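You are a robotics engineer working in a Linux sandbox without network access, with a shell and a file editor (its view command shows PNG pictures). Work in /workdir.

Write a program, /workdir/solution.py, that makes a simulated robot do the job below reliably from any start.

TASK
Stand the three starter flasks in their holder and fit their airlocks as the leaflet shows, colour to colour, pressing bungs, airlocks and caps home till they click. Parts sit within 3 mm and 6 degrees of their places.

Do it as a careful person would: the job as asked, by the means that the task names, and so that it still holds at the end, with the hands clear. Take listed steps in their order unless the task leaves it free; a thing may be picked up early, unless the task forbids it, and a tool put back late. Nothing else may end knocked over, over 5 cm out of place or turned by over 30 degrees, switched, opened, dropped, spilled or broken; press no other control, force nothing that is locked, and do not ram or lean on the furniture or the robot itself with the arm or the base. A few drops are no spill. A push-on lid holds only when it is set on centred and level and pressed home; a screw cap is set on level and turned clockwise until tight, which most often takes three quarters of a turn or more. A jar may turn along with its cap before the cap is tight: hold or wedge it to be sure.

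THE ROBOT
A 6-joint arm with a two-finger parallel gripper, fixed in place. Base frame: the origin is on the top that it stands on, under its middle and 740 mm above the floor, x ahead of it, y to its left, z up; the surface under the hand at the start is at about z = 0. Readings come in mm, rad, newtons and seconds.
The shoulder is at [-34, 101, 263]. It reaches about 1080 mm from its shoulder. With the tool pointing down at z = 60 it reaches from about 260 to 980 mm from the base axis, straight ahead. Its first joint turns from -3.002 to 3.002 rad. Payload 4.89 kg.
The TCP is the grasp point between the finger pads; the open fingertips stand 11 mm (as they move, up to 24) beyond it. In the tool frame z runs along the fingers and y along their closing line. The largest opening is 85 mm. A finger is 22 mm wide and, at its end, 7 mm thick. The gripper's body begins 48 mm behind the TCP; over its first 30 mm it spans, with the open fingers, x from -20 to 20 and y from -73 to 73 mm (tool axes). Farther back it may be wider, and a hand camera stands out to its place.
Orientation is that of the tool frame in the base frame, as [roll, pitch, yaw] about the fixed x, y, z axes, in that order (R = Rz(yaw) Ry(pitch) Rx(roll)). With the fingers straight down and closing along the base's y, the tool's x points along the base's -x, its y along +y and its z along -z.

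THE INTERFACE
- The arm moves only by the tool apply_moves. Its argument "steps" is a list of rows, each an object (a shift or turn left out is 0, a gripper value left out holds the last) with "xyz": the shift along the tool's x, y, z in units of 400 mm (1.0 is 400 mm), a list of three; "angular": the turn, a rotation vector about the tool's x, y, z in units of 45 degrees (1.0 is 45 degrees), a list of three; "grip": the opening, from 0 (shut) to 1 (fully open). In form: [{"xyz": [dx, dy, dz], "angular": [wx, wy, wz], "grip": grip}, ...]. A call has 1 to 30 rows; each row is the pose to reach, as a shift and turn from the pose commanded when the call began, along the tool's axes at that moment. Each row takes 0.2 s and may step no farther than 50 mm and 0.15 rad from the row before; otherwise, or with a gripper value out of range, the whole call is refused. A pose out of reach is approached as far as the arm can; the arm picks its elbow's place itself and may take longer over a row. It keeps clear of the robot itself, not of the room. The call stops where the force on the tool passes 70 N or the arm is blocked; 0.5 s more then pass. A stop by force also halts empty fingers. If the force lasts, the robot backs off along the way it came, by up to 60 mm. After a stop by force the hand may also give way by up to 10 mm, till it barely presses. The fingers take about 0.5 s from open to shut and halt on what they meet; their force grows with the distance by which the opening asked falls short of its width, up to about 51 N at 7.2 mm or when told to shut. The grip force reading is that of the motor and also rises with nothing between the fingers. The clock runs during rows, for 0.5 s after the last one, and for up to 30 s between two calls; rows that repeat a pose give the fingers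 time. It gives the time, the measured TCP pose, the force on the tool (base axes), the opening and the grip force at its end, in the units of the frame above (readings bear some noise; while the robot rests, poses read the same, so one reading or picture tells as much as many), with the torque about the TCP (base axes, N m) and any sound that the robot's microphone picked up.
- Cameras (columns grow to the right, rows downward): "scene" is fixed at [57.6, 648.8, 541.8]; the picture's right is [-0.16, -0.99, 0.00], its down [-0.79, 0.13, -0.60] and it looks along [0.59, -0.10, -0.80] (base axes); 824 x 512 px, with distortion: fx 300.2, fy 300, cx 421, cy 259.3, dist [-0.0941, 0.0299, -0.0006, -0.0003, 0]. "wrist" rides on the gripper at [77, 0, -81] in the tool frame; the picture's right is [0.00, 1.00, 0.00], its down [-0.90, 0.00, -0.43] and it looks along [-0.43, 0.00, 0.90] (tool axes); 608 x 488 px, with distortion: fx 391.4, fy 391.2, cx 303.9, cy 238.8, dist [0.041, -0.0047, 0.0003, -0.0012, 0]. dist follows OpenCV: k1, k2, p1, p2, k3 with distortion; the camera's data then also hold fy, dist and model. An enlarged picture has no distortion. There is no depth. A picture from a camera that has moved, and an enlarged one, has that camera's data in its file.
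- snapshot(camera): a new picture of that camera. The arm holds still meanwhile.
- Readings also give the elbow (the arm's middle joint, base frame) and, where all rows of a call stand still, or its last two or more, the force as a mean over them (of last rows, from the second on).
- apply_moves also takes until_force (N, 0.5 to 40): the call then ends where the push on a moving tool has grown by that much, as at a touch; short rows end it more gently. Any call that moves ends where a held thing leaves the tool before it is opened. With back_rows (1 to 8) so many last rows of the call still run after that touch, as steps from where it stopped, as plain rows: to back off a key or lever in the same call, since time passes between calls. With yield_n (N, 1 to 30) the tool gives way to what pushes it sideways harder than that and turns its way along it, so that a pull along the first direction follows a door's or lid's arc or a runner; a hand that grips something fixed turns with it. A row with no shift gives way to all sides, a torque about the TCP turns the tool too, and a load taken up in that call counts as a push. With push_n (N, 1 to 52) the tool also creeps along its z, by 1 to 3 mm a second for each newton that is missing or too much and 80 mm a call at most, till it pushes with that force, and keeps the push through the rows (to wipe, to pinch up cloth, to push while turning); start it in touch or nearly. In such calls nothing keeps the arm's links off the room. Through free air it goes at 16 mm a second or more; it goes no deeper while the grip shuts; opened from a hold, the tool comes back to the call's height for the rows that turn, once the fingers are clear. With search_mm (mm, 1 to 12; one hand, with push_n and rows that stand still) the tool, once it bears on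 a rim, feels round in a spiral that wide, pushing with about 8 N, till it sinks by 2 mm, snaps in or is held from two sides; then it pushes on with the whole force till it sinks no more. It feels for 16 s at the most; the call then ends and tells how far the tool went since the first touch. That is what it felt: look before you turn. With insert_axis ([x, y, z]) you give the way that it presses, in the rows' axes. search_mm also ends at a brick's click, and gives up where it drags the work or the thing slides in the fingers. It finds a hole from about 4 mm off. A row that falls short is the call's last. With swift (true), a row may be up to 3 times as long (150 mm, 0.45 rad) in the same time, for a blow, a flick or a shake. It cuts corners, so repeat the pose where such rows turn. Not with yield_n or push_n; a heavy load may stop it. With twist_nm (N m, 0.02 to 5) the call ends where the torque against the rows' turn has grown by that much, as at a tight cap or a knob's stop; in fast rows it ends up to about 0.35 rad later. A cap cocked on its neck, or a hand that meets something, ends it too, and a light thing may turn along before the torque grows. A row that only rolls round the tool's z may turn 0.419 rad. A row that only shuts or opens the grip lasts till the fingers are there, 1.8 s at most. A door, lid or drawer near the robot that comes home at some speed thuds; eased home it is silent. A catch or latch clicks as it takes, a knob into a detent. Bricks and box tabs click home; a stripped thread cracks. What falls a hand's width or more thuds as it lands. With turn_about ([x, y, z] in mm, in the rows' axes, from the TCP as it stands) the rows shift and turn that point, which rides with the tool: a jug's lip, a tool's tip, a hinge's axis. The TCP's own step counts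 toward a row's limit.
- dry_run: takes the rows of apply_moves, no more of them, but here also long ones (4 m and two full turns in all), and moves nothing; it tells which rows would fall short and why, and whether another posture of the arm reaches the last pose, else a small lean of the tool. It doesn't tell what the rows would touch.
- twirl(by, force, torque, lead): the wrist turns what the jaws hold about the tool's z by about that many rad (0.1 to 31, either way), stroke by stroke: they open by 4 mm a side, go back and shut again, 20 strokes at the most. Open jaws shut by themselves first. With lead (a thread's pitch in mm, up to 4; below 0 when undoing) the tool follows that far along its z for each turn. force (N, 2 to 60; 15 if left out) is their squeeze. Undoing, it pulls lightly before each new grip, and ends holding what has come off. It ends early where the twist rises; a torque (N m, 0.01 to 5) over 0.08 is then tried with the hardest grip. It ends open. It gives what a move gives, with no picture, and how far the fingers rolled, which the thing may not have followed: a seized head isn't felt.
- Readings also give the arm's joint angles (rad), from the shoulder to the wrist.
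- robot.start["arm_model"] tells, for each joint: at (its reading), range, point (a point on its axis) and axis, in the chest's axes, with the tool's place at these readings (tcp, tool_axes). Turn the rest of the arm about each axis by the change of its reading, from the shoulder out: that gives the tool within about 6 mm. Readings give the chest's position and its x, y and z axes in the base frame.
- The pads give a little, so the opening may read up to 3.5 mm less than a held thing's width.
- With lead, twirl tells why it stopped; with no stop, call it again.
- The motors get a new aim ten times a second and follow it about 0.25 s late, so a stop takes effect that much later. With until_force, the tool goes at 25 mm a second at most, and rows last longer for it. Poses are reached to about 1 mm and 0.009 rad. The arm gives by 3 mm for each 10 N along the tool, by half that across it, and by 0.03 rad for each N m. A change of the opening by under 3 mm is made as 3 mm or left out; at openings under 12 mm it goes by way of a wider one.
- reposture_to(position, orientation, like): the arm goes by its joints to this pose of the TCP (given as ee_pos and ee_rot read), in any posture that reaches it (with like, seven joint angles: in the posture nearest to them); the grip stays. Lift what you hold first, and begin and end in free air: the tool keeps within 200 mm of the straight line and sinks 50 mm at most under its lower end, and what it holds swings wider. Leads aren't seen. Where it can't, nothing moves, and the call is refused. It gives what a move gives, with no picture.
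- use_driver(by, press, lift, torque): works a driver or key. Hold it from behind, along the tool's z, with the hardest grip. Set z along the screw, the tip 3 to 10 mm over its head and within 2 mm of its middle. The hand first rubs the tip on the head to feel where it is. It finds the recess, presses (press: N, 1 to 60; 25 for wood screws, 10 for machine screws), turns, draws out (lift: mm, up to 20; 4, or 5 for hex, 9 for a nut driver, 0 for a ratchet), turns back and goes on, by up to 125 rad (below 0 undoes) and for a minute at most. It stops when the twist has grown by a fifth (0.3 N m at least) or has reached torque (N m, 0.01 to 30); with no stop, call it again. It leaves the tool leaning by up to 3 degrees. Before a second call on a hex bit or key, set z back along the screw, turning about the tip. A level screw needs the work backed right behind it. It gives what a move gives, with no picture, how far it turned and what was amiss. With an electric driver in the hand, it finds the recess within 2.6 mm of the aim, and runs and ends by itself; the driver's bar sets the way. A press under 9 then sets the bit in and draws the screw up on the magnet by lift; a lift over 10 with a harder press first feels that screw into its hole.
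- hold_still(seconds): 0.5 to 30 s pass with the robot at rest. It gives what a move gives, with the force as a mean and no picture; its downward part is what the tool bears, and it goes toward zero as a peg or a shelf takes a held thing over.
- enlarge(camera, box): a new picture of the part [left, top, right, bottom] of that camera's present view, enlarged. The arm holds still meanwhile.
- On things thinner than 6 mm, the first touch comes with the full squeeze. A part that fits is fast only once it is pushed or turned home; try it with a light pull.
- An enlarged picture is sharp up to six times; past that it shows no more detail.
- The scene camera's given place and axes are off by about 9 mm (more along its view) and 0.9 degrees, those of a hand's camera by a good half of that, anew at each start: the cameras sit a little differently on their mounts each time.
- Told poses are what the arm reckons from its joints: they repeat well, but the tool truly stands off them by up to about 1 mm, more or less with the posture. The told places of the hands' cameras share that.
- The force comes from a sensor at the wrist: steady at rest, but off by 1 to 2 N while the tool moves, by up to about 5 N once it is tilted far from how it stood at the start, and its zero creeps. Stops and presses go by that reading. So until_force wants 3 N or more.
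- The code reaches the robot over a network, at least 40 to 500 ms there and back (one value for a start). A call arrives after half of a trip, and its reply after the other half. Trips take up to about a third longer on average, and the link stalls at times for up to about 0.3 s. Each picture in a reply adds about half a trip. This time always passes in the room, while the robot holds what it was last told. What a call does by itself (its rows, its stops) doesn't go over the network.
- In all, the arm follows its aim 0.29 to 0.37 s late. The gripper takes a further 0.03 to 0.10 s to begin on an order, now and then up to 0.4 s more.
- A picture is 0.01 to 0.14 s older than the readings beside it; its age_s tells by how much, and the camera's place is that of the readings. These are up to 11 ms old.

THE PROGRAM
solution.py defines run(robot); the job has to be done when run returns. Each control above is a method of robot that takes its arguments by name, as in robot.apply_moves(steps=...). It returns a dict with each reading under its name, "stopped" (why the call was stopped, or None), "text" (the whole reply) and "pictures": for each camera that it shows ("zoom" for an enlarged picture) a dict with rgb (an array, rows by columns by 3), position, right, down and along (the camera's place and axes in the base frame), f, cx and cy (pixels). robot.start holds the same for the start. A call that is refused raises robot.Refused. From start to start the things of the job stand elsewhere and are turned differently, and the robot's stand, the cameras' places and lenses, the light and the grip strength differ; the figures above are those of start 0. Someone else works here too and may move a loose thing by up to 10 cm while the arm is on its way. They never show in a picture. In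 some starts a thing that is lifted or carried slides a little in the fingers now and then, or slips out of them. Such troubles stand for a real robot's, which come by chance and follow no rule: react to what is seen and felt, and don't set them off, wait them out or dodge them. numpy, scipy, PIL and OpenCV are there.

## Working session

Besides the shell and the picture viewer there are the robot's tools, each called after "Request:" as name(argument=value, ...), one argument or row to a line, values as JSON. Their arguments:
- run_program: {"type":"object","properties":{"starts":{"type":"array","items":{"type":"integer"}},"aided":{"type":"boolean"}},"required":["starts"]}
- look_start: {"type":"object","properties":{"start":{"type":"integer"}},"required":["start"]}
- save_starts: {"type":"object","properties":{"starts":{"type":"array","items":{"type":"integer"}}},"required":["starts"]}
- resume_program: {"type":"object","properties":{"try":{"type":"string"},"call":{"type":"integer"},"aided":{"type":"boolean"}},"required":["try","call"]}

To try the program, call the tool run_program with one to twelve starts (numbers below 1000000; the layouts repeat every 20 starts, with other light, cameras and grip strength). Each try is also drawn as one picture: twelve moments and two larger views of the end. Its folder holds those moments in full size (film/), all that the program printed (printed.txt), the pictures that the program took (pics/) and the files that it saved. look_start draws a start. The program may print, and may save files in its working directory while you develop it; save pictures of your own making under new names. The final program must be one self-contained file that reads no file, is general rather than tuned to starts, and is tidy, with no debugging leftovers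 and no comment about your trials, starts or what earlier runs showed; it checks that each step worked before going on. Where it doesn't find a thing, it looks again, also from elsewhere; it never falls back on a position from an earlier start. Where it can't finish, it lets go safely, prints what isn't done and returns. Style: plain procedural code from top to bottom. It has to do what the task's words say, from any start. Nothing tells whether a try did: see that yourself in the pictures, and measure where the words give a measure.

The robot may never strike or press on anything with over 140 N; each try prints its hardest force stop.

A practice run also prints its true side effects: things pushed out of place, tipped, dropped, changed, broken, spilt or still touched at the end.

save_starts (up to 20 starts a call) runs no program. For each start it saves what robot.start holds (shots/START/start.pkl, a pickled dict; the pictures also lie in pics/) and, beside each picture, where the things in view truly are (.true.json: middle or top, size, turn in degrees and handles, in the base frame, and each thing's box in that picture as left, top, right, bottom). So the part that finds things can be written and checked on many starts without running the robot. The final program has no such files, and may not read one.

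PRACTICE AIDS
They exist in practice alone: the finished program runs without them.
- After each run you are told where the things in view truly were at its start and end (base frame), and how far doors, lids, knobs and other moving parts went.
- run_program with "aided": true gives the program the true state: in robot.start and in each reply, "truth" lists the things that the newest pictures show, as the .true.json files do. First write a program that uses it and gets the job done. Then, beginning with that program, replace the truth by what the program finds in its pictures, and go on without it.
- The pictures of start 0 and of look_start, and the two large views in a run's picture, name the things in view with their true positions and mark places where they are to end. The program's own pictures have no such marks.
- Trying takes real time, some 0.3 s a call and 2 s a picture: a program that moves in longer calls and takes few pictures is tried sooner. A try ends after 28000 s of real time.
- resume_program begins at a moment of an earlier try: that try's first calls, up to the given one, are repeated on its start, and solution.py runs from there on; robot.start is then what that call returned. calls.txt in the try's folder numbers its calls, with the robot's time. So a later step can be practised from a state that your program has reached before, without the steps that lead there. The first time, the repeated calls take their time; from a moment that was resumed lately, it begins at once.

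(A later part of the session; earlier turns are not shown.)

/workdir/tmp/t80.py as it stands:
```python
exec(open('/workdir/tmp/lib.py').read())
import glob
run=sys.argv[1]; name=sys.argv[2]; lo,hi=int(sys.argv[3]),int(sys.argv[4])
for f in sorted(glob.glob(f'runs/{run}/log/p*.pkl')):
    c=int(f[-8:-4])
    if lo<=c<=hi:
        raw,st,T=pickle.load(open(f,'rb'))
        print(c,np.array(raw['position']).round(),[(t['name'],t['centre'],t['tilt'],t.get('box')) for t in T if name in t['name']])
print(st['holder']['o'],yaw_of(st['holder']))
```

```bash
cd /workdir; grep -A22 '== fit blue flask' runs/086_start1041/full.txt | cut -c1-250; python tmp/t80.py 086_start1041 "blue taped" 0 400 | awk '{print $1, $(NF-8),$(NF-7),$(NF-6),$(NF-5),$(NF-4)}' | uniq -f1 | head -30; grep -v '^    ' runs/086_start1043/full.txt | grep -v plan | cut -c1-240 | head -40
```

```text
== fit blue flask blue call 59 t 145.0 cpu 55
  plan blue flask: lean -0 lowest 113 cost 0+6 open 53 away [-0. -0. 70.]
    60 t153.2 n6  p [771.3 -20.6 206.7] off [-0.1 -0.2  0.9] F [-0.1 -0.5  0.4] T [0.07, -0.02, 0.0] w 53.2  
  look 61: moved 0 [blue flask est [771.2 -20.5  70. ] tilt 0.0 err [ 0.2  0.5 -0. ] true tilt 0 z [0.0, 140.0]]
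    62 t155.6 n2  p [771.1 -20.5 170.6] off [-0.2  0.2  0.6] F [0.3 0.5 0.1] T [-0.09, 0.05, 0.04] w 53.2  
    63 t157.8 n2 {'until_force': 8} p [770.9 -19.8 135.6] off [-0.5  0.9  0.4] F [-0.1 -0.4  0.4] T [0.04, -0.01, 0.02] w 53.2  
    64 t159.1 n1  p [770.8 -20.  135.9] off [-0.6  0.7  0.7] F [-0.7  0.   0.5] T [-0.03, 0.1, 0.02] w 35.2  
    65 t160.5 n3  p [771.1 -20.  182. ] off [-0.3  0.7  0.8] F [-0.4  0.1 -3.2] T [0.01, -0.05, 0.0] w 35.2 h [771.4 -20.9  46.1]  
    66 t163.4 n10  p [ 653.  -256.1  188.3] off [0.6 0.3 0.4] F [-0.1  0.3 -2.6] T [-0.04, -0.02, 0.01] w 35.2 h [ 653.6 -256.5   52.4]  
  load 67: shift [ 0.4 -0.  -0.5] turn [-0.2  0.  -0. ] [blue flask est [ 653.6 -255.4  123. ] tilt 0.3 err [0.6 0.6 1. ] true tilt 0 z [52.0, 193.0]]
    68 t165.1 n2  p [ 651.8 -257.6  161.9] off [ 0.2  0.1 -0. ] F [-0.4  0.5 -2.7] T [-0.07, -0.05, 0.01] w 35.2 h [ 651.4 -258.    26.5]  
    69 t166.5 n2 {'until_force': 8} p [ 653.  -256.5  152.8] off [0.5 0.3 0.4] F [-0.5  0.3 -2.8] T [-0.06, -0.08, 0.03] w 35.2 h [ 653.5 -256.2   17.4]  
    70 t167.5 n1  p [ 651.9 -257.   157.4] off [-0.2 -0.   0.5] F [-0.5  0.4 -3.5] T [-0.04, -0.05, 0.0] w 35.2 h [ 651.2 -257.3   22. ]  
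    71 t170.7 n12  p [ 652.4 -257.3  142.1] off [ 0.3 -0.2  4.2] F [-1.7  0.1  5.1] T [0.08, 0.03, 0.02] w 35.2 h [ 651.7 -257.5    6.7]  
    72 t173.7 n11  p [ 652.5 -256.9  143.1] off [0.4 0.1 5.2] F [-4.3  1.   8.2] T [0.17, -0.01, 0.03] w 34.8 h [ 651.9 -256.4    7.7]  
    73 t177.0 n11  p [ 651.8 -256.7  142.9] off [-0.3  0.2  5. ] F [-2.6 -0.7  8.2] T [0.16, -0.01, 0.06] w 34.8 h [ 651.5 -256.9    7.5]  
    74 t180.0 n11  p [ 652.2 -256.6  142.8] off [0.2 0.2 4.9] F [-3.1  0.5  8.9] T [0.19, 0.06, 0.05] w 34.8 h [ 652.  -256.7    7.4]  
    75 t183.4 n13  p [ 652.7 -256.5  145.1] off [0.6 0.6 9.2] F [-4.5  3.6 17.9] T [0.18, 0.33, -0.02] w 34.8 h [ 651.9 -257.2    9.7]  
    76 t186.4 n11  p [ 652.9 -256.5  145.4] off [0.8 0.6 9.5] F [-4.3  3.9 16.9] T [0.03, 0.2, 0.01] w 34.8 h [ 652.  -257.1   10. ]  
  settled 76 height 4.03
    77 t187.4 n1  p [ 652.9 -256.7  145.4] off [ 0.  -0.2  0. ] F [ 0.2  0.1 -2.3] T [-0.07, 0.09, 0.02] w 34.8 h [ 652.  -257.3   10. ]  
    78 t188.6 n1  p [ 653.8 -256.1  146.1] off [0.9 0.4 0.7] F [-0.1 -0.3 -0.1] T [0.05, -0.01, 0.03] w 53.2  
    79 t190.4 n5  p [ 653.4 -255.7  215.8] off [0.4 1.  0.4] F [-0.2 -0.2 -0.3] T [0.03, -0.03, -0.01] w 53.2  
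4 479.] [('blue taped flask', [771.0,
10 478.] [('blue taped flask', [771.0,
12 479.] [('blue taped flask', [771.0,
14 465.] [('blue taped flask', [771.0,
16 479.] [('blue taped flask', [771.0,
18 311.] [('blue taped flask', [771.0,
20 282.] [('blue taped flask', [771.0,
22 189.] [('blue taped flask', [771.0,
28 191.] [('blue taped flask', [771.0,
38 195.] [('blue taped flask', [771.0,
41 303.] [('blue taped flask', [771.0,
47 291.] [('blue taped flask', [771.0,
59 312.] [('blue taped flask', [771.0,
61 287.] [('blue taped flask', [771.0,
67 269.] [('blue taped flask', [653.0,
80 297.] [('blue taped flask', [652.0,
82 196.] [('blue taped flask', [652.0,
88 298.] [('blue taped flask', [652.0,
101 316.] [('blue taped flask', [652.0,
103 194.] [('blue taped flask', [652.0,
109 298.] [('blue taped flask', [652.0,
118 321.] [('blue taped flask', [652.0,
120 194.] [('blue taped flask', [652.0,
126 298.] [('blue taped flask', [652.0,
137 323.] [('blue taped flask', [653.0,
139 195.] [('blue taped flask', [653.0,
145 190.] [('blue taped flask', [653.0,
156 163.] [('blue taped flask', [653.0,
158 201.] [('blue taped flask', [653.0,
164 183.] [('blue taped flask', [653.0,
survey [190.2 489.6  -0. ] [-6.7 -2.9  3.4] [ 0.2 -0.3  0. ] ['leaflet', 'stand'] lost []
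== aside blue airlock blue call 20 t 28.4 cpu 42
  look 22: moved 0 [blue airlock est [192.1 609.8  23.4] tilt 92.6 err [-0.9  0.8 -1.6] true tilt 93 z [6.0, 45.0]]
  load 28: shift [ 0.4 -0.1 -0.1] turn [-0.  -0.1  0.1] [blue airlock est [369.4 329.8  63.2] tilt 90.5 err [-0.6  0.8 -1.8] true tilt 90 z [47.0, 83.0]]
  look 33: moved 99 [blue airlock est [364.4 332.3  17. ] tilt 90.0 err [-1.6  0.3  0. ] true tilt 90 z [-5.0, 40.0]]
  done [blue airlock est [364.4 332.3  17. ] tilt 90.0 err [-1.6  0.3  0. ] true tilt 90 z [-5.0, 40.0]]
== fit blue flask blue call 33 t 82.8 cpu 48
  look 35: moved 0 [blue flask est [ 72.6 221.1  70. ] tilt 0.0 err [-2.4  1.1  0. ] true tilt 0 z [0.0, 140.0]]
  load 41: shift [-0.2 -0.6  0.7] turn [0.1 0.1 0.1] [blue flask est [191.8 597.4 119.9] tilt 0.4 err [ 0.8 -0.6  4.9] true tilt 1 z [45.0, 186.0]]
  settled 49 height 4.83
  done NO CLICK [blue flask est [192.4 597.6  76. ] tilt 0.7 err [-0.6 -0.4  0. ] true tilt 0 z [6.0, 146.0]]
== fit yellow flask yellow call 53 t 122.3 cpu 51
  look 55: moved 0 [yellow flask est [ 40.6 405.7  70. ] tilt 0.0 err [-1.4 -0.3  0. ] true tilt 0 z [0.0, 140.0]]
  load 61: shift [-0.4 -0.1 -0.1] turn [0.1 0.2 0. ] [yellow flask est [187.2 495.8 124.1] tilt 5.1 err [-0.8 -0.2 -0.9] true tilt 5 z [50.0, 199.0]]
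  settled 69 height -0.94
  done NO CLICK [yellow flask est [189.3 493.2  78.6] tilt 4.6 err [-1.7  0.2  0.6] true tilt 4 z [5.0, 152.0]]
== fit red flask red call 73 t 158.4 cpu 54
  look 75: moved 0 [red flask est [320.9 474.9  70. ] tilt 0.0 err [-1.1 -0.1 -0. ] true tilt 0 z [0.0, 140.0]]
  load 81: shift [-0.7  0.   0.5] turn [-0.1  0.  -0. ] [red flask est [190.6 382.4 121.2] tilt 0.2 err [-0.4  0.4  0.2] true tilt 0 z [51.0, 191.0]]
  settled 89 height 1.11
  done NO CLICK [red flask est [191.7 383.   76. ] tilt 0.6 err [-1.3  0.  -0. ] true tilt 0 z [6.0, 146.0]]
== fit blue bung blue call 93 t 192.8 cpu 55
  look 95: moved 0 [blue bung est [148.3 719.3  16. ] tilt 0.0 err [-0.7 -0.7  0. ] true tilt 0 z [0.0, 32.0]]
  load 101: shift [-0.6 -0.2  1.7] turn [ 0.  -0.1  0.1] [blue bung est [195.4 597.7 185.6] tilt 0.7 err [-0.6 -0.3 -1.4] true tilt 1 z [171.0, 203.0]] [blue flask est [192.4 597.8  76. ] tilt 0.6 err [-0.6 -0.2  0. ] true tilt 0 z [6.0, 14
  done clicked [blue bung est [192.3 597.6 141.9] tilt 0.2 err [-0.7 -0.4 -0.1] true tilt 0 z [126.0, 158.0]]
== fit yellow bung yellow call 112 t 218.2 cpu 56
  look 114: moved 0 [yellow bung est [235.6 808.7  16. ] tilt 0.0 err [-1.4 -1.3 -0. ] true tilt 0 z [0.0, 32.0]]
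  load 120: shift [-1.  -0.2  1.6] turn [ 0. -0. -0.] [yellow bung est [185.7 500.8 188.7] tilt 4.4 err [-1.3 -0.2 -0.3] true tilt 5 z [171.0, 207.0]] [yellow flask est [189.7 493.2  78.6] tilt 4.6 err [-1.3  0.2  0.6] true tilt 4 z [5.0, 1
  done clicked [yellow bung est [187.1 497.9 144.3] tilt 4.5 err [-1.9 -0.1  0.3] true tilt 4 z [126.0, 162.0]]
== fit red bung red call 129 t 242.1 cpu 57
  look 131: moved 0 [red bung est [132.7 805.6  16. ] tilt 0.0 err [-1.3 -1.4  0. ] true tilt 0 z [0.0, 32.0]]
  load 137: shift [-0.9 -0.1  2.2] turn [-0.1  0.1 -0. ] [red bung est [193.  383.5 185. ] tilt 0.3 err [-1.   0.5 -1. ] true tilt 0 z [170.0, 202.0]] [red flask est [191.9 383.   76. ] tilt 0.5 err [-1.1 -0.  -0. ] true tilt 0 z [6.0, 146.
  done clicked [red bung est [192.2 383.  142. ] tilt 0.4 err [-0.8  0.   0. ] true tilt 0 z [126.0, 158.0]]
== fit blue airlock blue call 148 t 268.7 cpu 60
  look 150: moved 0 [blue airlock est [364.5 331.9  17. ] tilt 90.0 err [-1.5 -0.1  0. ] true tilt 90 z [-5.0, 40.0]]
  load 156: shift [-1.   0.   1.2] turn [0.  0.4 0.3] [blue airlock est [192.  597.3 219.3] tilt 0.7 err [ 2.   1.3 -2.7] true tilt 0 z [174.0, 269.0]] [blue bung est [194.9 596.  141.8] tilt 0.5 err [ 1.9 -2.  -0.2] true tilt 0 z [126.0, 1
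  done clicked [blue airlock est [196.7 598.7 176.5] tilt 0.7 err [ 3.7  0.7 -0.5] true tilt 0 z [130.0, 224.0]]
== fit yellow airlock yellow call 175 t 310.4 cpu 64
  look 177: moved 0 [yellow airlock est [-12.5 570.2  15.9] tilt 90.7 err [-0.5  1.2 -1.1] true tilt 90 z [0.0, 34.0]]
  load 183: shift [ 1.9 -0.1 -0.8] turn [ 0.   0.1 -0.1] [yellow airlock est [185.7 502.  223.5] tilt 4.3 err [ 2.7  0.  -0.5] true tilt 4 z [175.0, 272.0]] [yellow bung est [189.7 498.5 144.2] tilt 4.4 err [0.7 0.5 0.2] true tilt 4 z [126.awk: cmd. line:1: (FILENAME=- FNR=56) fatal: attempt to access field -2
```

```bash
cd /workdir; sed -n 1,330p dev/p3_vision.py
```

```text
# ---------------------------------------------------------------- pictures

# How a face looks. The first four are told by their colour; "glass" may look like anything.
LOOKS = ("red", "yellow", "blue", "grey", "bare", "glass", "hidden")
GREY, BARE, GLASS, HIDDEN = range(3, 7)
TABLE_CHROMA = np.array([0.27, 0.30])
MOUNT_DOUBT = np.array([5, 5, 9, 0.012, 0.012, 0.012])  # how far the hand's camera may sit off its told pose


def prepare(raw, on_hand):
    """A picture without distortion, with its camera's data."""
    lens = np.array([[raw["f"], 0, raw["cx"]], [0, raw.get("fy", raw["f"]), raw["cy"]], [0, 0, 1]], float)
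    size = raw["rgb"].shape[1::-1]
    u, v = cv2.initUndistortRectifyMap(lens, np.array(raw.get("dist", [0] * 5), float), None, lens, size, cv2.CV_32F)
    left, _, right = np.linalg.svd(np.array([raw["right"], raw["down"], raw["along"]], float))
    axes, place = left @ right, np.array(raw["position"], float)
    tool = axes.T @ S.camera_axes
    return {"rgb": cv2.remap(raw["rgb"].astype(np.float32), u, v, cv2.INTER_CUBIC, None, cv2.BORDER_REPLICATE),
            "outside": (u < 1) | (v < 1) | (u > size[0] - 2) | (v > size[1] - 2),
            "f": lens.diagonal()[:2], "centre": lens[:2, 2], "place": place, "axes": axes,
            "hand": (place - tool @ S.camera_place, tool, S.width) if on_hand else None}


def chroma(pic):
    rgb = np.log(np.maximum(cv2.GaussianBlur(pic["rgb"], (0, 0), 0.7), 0) + 4)
    return rgb[..., :2] - rgb[..., 1:]


def classify(pic, cast):
    """Add, for each look, a map from 0 to 1 of where the picture shows it."""
    u, v = np.moveaxis(chroma(pic) - cast, -1, 0)
    light = cv2.GaussianBlur(pic["rgb"].max(-1), (0, 0), 0.7)
    lit = (light - 28) / 16
    margins = [np.minimum.reduce([(u - v - 0.3) / 0.2, (u - 0.35) / 0.2, lit]),
               np.minimum.reduce([(v - u - 0.3) / 0.2, (0.33 + 0.06 * v - u) / 0.08, lit]),
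               np.minimum.reduce([(-u - v - 0.33) / 0.14, lit]),
               np.minimum.reduce([(0.35 - u - v) / 0.14, (0.11 + u + v) / 0.1, (0.2 - abs(u - v)) / 0.1, (light - 55) / 25])]
    pic["maps"] = np.stack([np.clip(m + 0.5, 0, 1) for m in margins], -1).astype(np.float32)
    pic["light"] = light
    return pic


def take_picture():
    """A new picture from the hand; its camera's pose also tells the tool's pose more finely than the readings."""
    pic = prepare(S.robot.snapshot(camera="wrist")["pictures"]["wrist"], True)
    set_pose(*pic["hand"][:2])
    return classify(pic, S.cast)


def camera(pic):
    """The place of a picture's camera, and its right, down and along as rows."""
    if pic["hand"] is None:
        return pic["place"], pic["axes"]
    return pic["place"] + S.mount[:3] @ pic["axes"], turn(S.mount[3:]).T @ pic["axes"]


def pixels(pic, seen):
    """Where points that are given in the camera's axes show in the picture."""
    return pic["centre"] + pic["f"] * seen[..., :2] / np.maximum(seen[..., 2:], 8)


def project(pic, points):
    place, axes = camera(pic)
    return pixels(pic, (points - place) @ axes.T)


def at_height(pic, pixel, z):
    """The point at height z that shows at a pixel."""
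    place, axes = camera(pic)
    ray = np.r_[(pixel - pic["centre"]) / pic["f"], 1] @ axes
    return place + ray * (z - place[2]) / min(ray[2], -1e-3)


def sample(image, points, outside=0):
    points = points.astype(np.float32)
    return cv2.remap(image, points[..., 0], points[..., 1], cv2.INTER_LINEAR, None, cv2.BORDER_CONSTANT, outside)


def corners(low, high):
    return np.array([(x, y, z) for x in (low[0], high[0]) for y in (low[1], high[1]) for z in (low[2], high[2])], float)


def faces_of(thing):
    """The convex pieces of a thing as (points in its own axes, look)."""
    key = thing["kind"], thing["colour"]
    if key not in S.faces:
        if thing["kind"] == "holder":
            faces = [(circle(29.4, POCKET_FLOOR + 0.2, 48) + (pocket_x(c), 0, 0), c) for c in COLOURS]
            faces += [(corners((-36, -67, HOLDER_TOP), (36, -49, HOLDER_TOP)) + (pocket_x(c), 0, 0), c) for c in COLOURS]
            faces += [(corners((164, -17, 0), (188, 17, 8)) * (side, 1, 1), "glass") for side in (-1, 1)]
        elif thing["kind"] == "stand":
            faces = [(corners(STAND_SIZE * (-0.5, -0.5, 0), STAND_SIZE * (0.5, 0.5, 1)), "bare")]
        elif thing["kind"] == "leaflet":
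            sheet = corners((-LEAFLET_WIDTH / 2, 0, 0), (LEAFLET_WIDTH / 2, 0, LEAFLET_LENGTH))
            faces = [(sheet @ turn([-LEAFLET_LEAN, 0, 0]).T, "grey")]
        else:
            faces = [(np.vstack([circle(r0, h0, 40), circle(r1, h1, 40)]), thing["colour"] if look == "colour" else look)
                     for h0, r0, h1, r1, look in CONES[thing["kind"]]]
        S.faces[key] = [(points, LOOKS.index(look)) for points, look in faces]
    return S.faces[key]


def fill(image, outline, value):
    cv2.fillConvexPoly(image, np.round(np.clip(outline, -2e4, 2e4) * 16).astype(np.int32), value, cv2.LINE_8, 4)


def hull_order(points):
    return cv2.convexHull(points.astype(np.float32), returnPoints=False)[:, 0]


def hand_mask(pic):
    """Where a picture shows nothing, or the robot's own fingers."""
    mask = pic["outside"].astype(np.uint8)
    if pic["hand"] is not None:
        p, R, width = pic["hand"]
        y, z, slack = width / 2, fingertip(width), S.mount_slack
        pad = np.vstack([corners((-11 - slack, y - slack, z - 39), (11 + slack, y + 7 + slack, z + slack / 2)),
                         corners((-8 - slack, y, z - 39), (8 + slack, y + 14 + slack, z - 10))])
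        link = np.vstack([corners((-12 - slack, y + 4, z - 42), (12 + slack, y + 15 + slack, z - 34)),
                          corners((-15 - slack, y + 10, z - 58), (15 + slack, y + 30 + slack, z - 46)),
                          corners((-19 - slack, y / 2 + 4, -56), (19 + slack, y / 2 + 20, -50))])
        for piece in (pad, link):
            for side in (-1, 1):
                outline = project(pic, p + (piece * (1, side, 1)) @ R.T)
                fill(mask, outline[hull_order(outline)], 1)
    return mask > 0


def outlines(pic, things):
    """The things' faces in a picture, farthest first, as (thing, look, outline in pixels, outline in space)."""
    place, axes = camera(pic)
    size = np.array(pic["outside"].shape[::-1])
    found = []
    for thing in things:
        squash = min(S.width / 39, 1) if thing is S.held and thing["kind"] == "bung" else 1
        for points, look in faces_of(thing):
            points = to_world(thing, points * (1, squash, 1))
            seen = (points - place) @ axes.T
            flat = pixels(pic, seen)
            if seen[:, 2].max() > 20 and np.all(flat.max(0) > 0) and np.all(flat.min(0) < size):
                order = hull_order(flat)
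                depth = np.linalg.norm(points.mean(0) - place) + 1e4 * (thing["kind"] not in CONES)
                found.append((depth, thing, look, flat[order], points[order]))
    return [face[1:] for face in sorted(found, key=lambda face: -face[0])]


def draw(pic, things):
    """The picture as it is expected: the number of the face at each pixel, the faces, and each number's look."""
    faces = outlines(pic, things)
    numbers = np.zeros(pic["outside"].shape, np.uint8)
    for number, (_, _, outline, _) in enumerate(faces, 1):
        fill(numbers, outline, number)
    numbers[hand_mask(pic)] = len(faces) + 1
    return numbers, faces, np.array([BARE] + [face[1] for face in faces] + [HIDDEN])


# ---------------------------------------------------------------- measuring by edges

def find_edges(pic, drawing, things, reach):
    """Points on the things' expected edges, the edges' normals, and how far out along these they really show."""
    numbers, faces, looks = drawing
    ours = np.array([False] + [any(face[0] is thing for thing in things) for face in faces] + [False])

    def number_at(points):
        return cv2.remap(numbers, points[None].astype(np.float32), None, cv2.INTER_NEAREST, None,
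                         cv2.BORDER_CONSTANT, len(faces) + 1)[0]

    found = []
    for number in np.flatnonzero(ours):
        _, look, outline, points = faces[number - 1]
        sides = np.roll(outline, -1, 0) - outline
        ends = np.cumsum(np.linalg.norm(sides, axis=1))
        if ends[-1] < 8:
            continue
        steps = np.arange(0.5, ends[-1], max(2.5, ends[-1] / 150))
        side = np.searchsorted(ends, steps)
        share = (ends[side] - steps) / np.linalg.norm(sides[side], axis=1)
        points = share[:, None] * points[side] + (1 - share[:, None]) * np.roll(points, -1, 0)[side]
        flat, normal = project(pic, points), unit(sides[side] @ [[0, -1], [1, 0]])
        beyond = number_at(flat + 2.2 * normal)
        keep = number_at(flat - 0.8 * normal) == number
        keep &= (looks[beyond] != look) | ((look == GREY) & ~ours[beyond])
        keep &= (look < BARE) | (ours[beyond] & (looks[beyond] < BARE))
        for distance in (2.2, 3 + reach, -3 - reach):
            keep &= looks[number_at(flat + distance * normal)] != HIDDEN
        found.append((points[keep], normal[keep], np.full(keep.sum(), look), looks[beyond][keep]))
    if sum(len(face[0]) for face in found) < 6:
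        return np.zeros((0, 3)), np.zeros((0, 2)), np.zeros(0)
    points, normal, inner, outer = (np.concatenate(column) for column in zip(*found))

    sign = (inner[:, None] == np.arange(4)).astype(float) - (outer[:, None] == np.arange(4))
    return locate_edges(pic, pic["maps"], sign, (inner == GREY) & (outer >= GREY), points, normal, reach)


def finger_edges(pic, reach):
    """The same for the far sides and the ends of the finger pads."""
    p, R, width = pic["hand"]
    y, z = width / 2, fingertip(width)
    points, normals = [], []
    for side in (-1, 1):
        middle = project(pic, p + R @ (0, side * y, z - 15))
        for a, b in (((-11, side * y, z - 30), (-11, side * y, z - 7)), ((-5, side * y, z), (5, side * y, z))):
            points.append(p + np.linspace(a, b, 10) @ R.T)
            first, last = project(pic, points[-1][[0, -1]])
            normal = unit((last - first) @ [[0, -1], [1, 0]])
            normals += [normal * np.sign(normal @ (first - middle))] * 10
    dark = np.clip(3 - 4 * pic["light"] / np.median(pic["light"]), 0, 1)
    return locate_edges(pic, dark, np.ones((40, 1)), np.zeros(40, bool), np.vstack(points), np.array(normals), reach)


def locate_edges(pic, maps, sign, pale, points, normal, reach):
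    """Search along each normal for the step down in a signed sum of maps; at pale points any contrast counts too."""
    flat = project(pic, points)
    along = np.arange(-reach - 3, reach + 3.1, 0.5)

    def steps_in(image):
        profile = sample(image, flat[:, None] + along[:, None] * normal[:, None])
        total = np.cumsum(profile.reshape(len(flat), len(along), -1), 1)
        return (2 * total[:, 6:-6] - total[:, :-12] - total[:, 12:]) / 6

    step = np.sum(steps_in(maps) * sign[:, None], -1)
    contrast = np.linalg.norm(steps_in(pic["rgb"]), axis=-1) / (sample(pic["light"], flat[None]).T + 20)
    step[pale] = 0.2 * step[pale] + 0.9 * (contrast / (contrast + 0.12))[pale]
    best = np.argmax(step * (1 - 0.3 * (along[6:-6] / reach) ** 2), 1)
    offset = along[6:-6][best] + 0.25

    # The edge lies where the colour is half way between those on its two sides.
    rgb = sample(pic["rgb"], flat[:, None] + (offset[:, None] + np.arange(-3, 3.1, 0.5))[..., None] * normal[:, None])
    inside, outside = rgb[:, :3].mean(1, keepdims=True), rgb[:, -3:].mean(1, keepdims=True)
    mix = np.sum((rgb - outside) * (inside - outside), -1) / (np.sum((inside - outside) ** 2, -1) + 1)
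    fine = 0.5 * np.clip(mix[:, 2:-2], -0.2, 1.2).sum(1) - 2.25
    keep = step[np.arange(len(best)), best] > 0.35
    return points[keep], normal[keep], (offset + np.clip(fine, -1.5, 1.5))[keep]


def freedom(things, pivot, frame, shifts, turns):
    """Things that move as one: by about these shifts along a frame's axes, and these turns about them at a pivot."""
    return {"things": things, "pivot": np.array(pivot, float), "frame": frame,
            "spread": np.r_[np.broadcast_to(shifts, 3), np.broadcast_to(turns, 3)] + 1e-6}


def adjust(pics, groups, reaches=(10, 5, 3, 2), calibrate=False):
    """Move the groups, and the camera on its mount if asked, till their edges fit; gives each one's fitting points.

    The fingers' edges help with the camera only once it is nearly right, since they are so close to it."""
    spread = np.concatenate([group["spread"] for group in groups] + [calibrate * MOUNT_DOUBT + 1e-6])
    moved = np.r_[np.zeros(6 * len(groups)), calibrate * S.mount]
    others = [thing for thing in known_things() if not any(thing is t for g in groups for t in g["things"])]
    fitting = np.zeros(len(groups), int)
    for reach in reaches:
        rows, offsets, weights, owners = [], [], [], []
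        for pic in pics:
            place, axes = camera(pic)
            drawing = draw(pic, others + [thing for group in groups for thing in group["things"]])
            edges = [find_edges(pic, drawing, group["things"], reach) for group in groups]
            if calibrate and reach < 7:
                edges.append(finger_edges(pic, 2 * reach))
            for i, (points, normal, offset) in enumerate(edges):
                seen = (points - place) @ axes.T
                normal = normal * pic["f"] / seen[:, 2:]
                slope = np.c_[normal, -np.sum(normal * seen[:, :2], 1) / seen[:, 2]]
                row = np.zeros((len(points), len(spread)))
                if i < len(groups):
                    lever, frame = points - groups[i]["pivot"], groups[i]["frame"]
                    row[:, 6 * i:6 * i + 6] = np.c_[slope @ axes @ frame, np.cross(lever, slope @ axes) @ frame]
                row[:, -6:] = -np.c_[slope, np.cross(seen, slope)]
                rows.append(row * spread)
                offsets.append(offset)
                weights.append(np.full(len(points), 4 / (1 + len(points) / 40)))
                owners.append(np.full(len(points), i))
        rows, offsets, weights, owners = (np.concatenate(column) for column in (rows, offsets, weights, owners))
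        misfit = 0 * offsets
        for tolerance in np.geomspace(reach, max(0.7, reach / 5), 6):
            weighted = rows.T * weights / (1 + (misfit / tolerance) ** 2) ** 2
            step = np.linalg.solve(weighted @ rows + np.eye(len(spread)), weighted @ offsets - moved / spread)
            misfit = offsets - rows @ step
        step *= spread
        moved += step
        for i, group in enumerate(groups):
            shift, twist = group["frame"] @ step[6 * i:6 * i + 3], turn(group["frame"] @ step[6 * i + 3:6 * i + 6])
            for thing in group["things"]:
                thing["o"] = group["pivot"] + shift + twist @ (thing["o"] - group["pivot"])
                thing["R"] = twist @ thing["R"]
            group["pivot"] = group["pivot"] + shift
            fitting[i] = np.sum(abs(misfit[owners == i]) < 1.2)
        if calibrate:
            S.mount = moved[-6:].copy()
    return fitting


# ---------------------------------------------------------------- finding things

def top_view(pics, images, grid):
    """The mean of the pictures' images at the points of a grid in space; 0 where none of them sees."""
    total, count = 0, 0
    for pic, image in zip(pics, images):
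        flat = project(pic, grid)
        seen = 1 - sample(hand_mask(pic).astype(np.float32), flat, 1)[..., None]
        total, count = total + seen * sample(image, flat).reshape(*grid.shape[:2], -1), count + seen
    return (total / np.maximum(count, 1)).astype(np.float32)


def best_match(view, grid, pattern, radius, yaws):
    """The place and turn at which a pattern fits all layers of a top view best, and how well."""
    cell = np.linalg.norm(grid[1, 0] - grid[0, 0])
    x, y = np.mgrid[-int(radius / cell):int(radius / cell) + 1, -int(radius / cell):int(radius / cell) + 1] * cell
    best = (-np.inf,)
    for yaw in yaws:
        weights = pattern(x * np.cos(yaw) + y * np.sin(yaw), y * np.cos(yaw) - x * np.sin(yaw))
        fits = [cv2.filter2D(view[..., i], -1, w.astype(np.float32), borderType=cv2.BORDER_CONSTANT)
                for i, w in enumerate(weights)]
        fit = np.prod(np.maximum(fits, 0.02), 0) ** (1 / len(fits))
        if fit.max() > best[0]:
            best = fit.max(), grid[np.unravel_index(fit.argmax(), fit.shape)] * (1, 1, 0), yaw
    return best


def share(region):
    return region / max(region.sum(), 1)


def holder_pattern(x, y):
    weights = []
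    for colour in COLOURS:
        radius, along = np.hypot(x - pocket_x(colour), y), abs(x - pocket_x(colour))
        label = (along < 36) & (abs(y + 58) < 9)
        around = ((radius > 35) & (radius < 44)) | ((along < 50) & (abs(y + 79) < 6)) | ((abs(along - 50) < 7) & (abs(y + 58) < 9))
        weights.append((share(radius < 29) + share(label) - 2 * share(around)) / 2)
```

```bash
cd /workdir; python tmp/t80.py 086_start1041 "blue taped" 67 400 | sed 's/.*flask., //' | cut -c1-30 | uniq -c; cat tmp/reg.txt | cut -c1-200 | head -30; cat tmp/t92.py
```

```text
      1 [653.0, -256.0, 122.0], 0, Non
      9 [652.0, -257.0, 79.0], 1, None
     27 [653.0, -258.0, 77.0], 1, None
      2 [653.0, -258.0, 77.0], 2, None
      1 [ 760.69 -256.88   -0.  ] 3.14
exec(open('/workdir/tmp/t90.py').read().split("if __name__")[0])
runs=sorted(r[5:] for r in glob.glob('runs/06[1-8]_*')+glob.glob('runs/07[02]_*') if os.path.exists(r+'/log/p0004.pkl') and len(glob.glob(r+'/log/p*.pkl'))>10)
runs=list({r.split('start')[1]:r for r in runs}.values())[int(sys.argv[1])::2]
rng=np.random.default_rng(int(sys.argv[1]))
R=eval(sys.argv[2])
for run in runs:
    fs=sorted(glob.glob(f'runs/{run}/log/p*.pkl'))
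    n=next(i for i,f in enumerate(fs) if pickle.load(open(f,'rb'))[1]['mount_slack']==2)
    pics,final=survey_pics(run,n); h0=dict(S.holder)
    adjust(pics,[on_table(S.holder)],R,True); m=S.mount.copy(); h=dict(S.holder)
    cams=[camera(p) for p in pics]
    out=[]
    for k in range(3):
        d=rng.normal(size=6)*(3.7,3.7,7.2,.0075,.0075,.0055)*2
        for p,(pl,ax) in zip(pics,cams):
            p['axes']=turn(d[3:])@ax; p['place']=pl-d[:3]@p['axes']
        S.mount=np.zeros(6); S.holder.update(h)
        adjust(pics[:1],[on_table(S.holder,40)],(30,20,14,8,4))
        S.mount_slack=7.; calibrate_camera(pics); S.mount_slack=7.; fit=adjust(pics,[on_table(S.holder)],(2,),True)
        e=np.linalg.norm(S.holder['o']-h['o']); em=np.linalg.norm(S.mount[:3]-d[:3])
        out.append(f'{e:.1f}/{em:.1f}/{fit[0]}'+(f' !!{d[:3]}' if e>0.6 or em>1 else ''))
    print(run,n,'vs final',np.round(np.linalg.norm(m[:3]-final[0][:3]),1),np.round(np.linalg.norm(h['o']-final[1]),1),out,flush=True)
```

```bash
cd /workdir; cat tmp/reg.txt | tail -30; ps aux | grep python | head; wc -l dev/*.py; ls runs | tail -5
```

```text
agent     4323  0.0  0.0   4320  2644 ?        S    08:55   0:00 grep python
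    79 dev/base0.py
   109 dev/dev.py
    20 dev/e1.py
    44 dev/e2.py
    19 dev/e3.py
   307 dev/p1_geometry.py
   203 dev/p2_motion.py
   539 dev/p3_vision.py
   193 dev/p4_plan.py
   544 dev/p5_job.py
    38 dev/survey0.py
    34 dev/x_exp.py
    36 dev/x_shapes.py
     3 dev/x_survey.py
  2168 total
086_start1044
086_start1045
086_start1046
086_start1047
086_start1048
```

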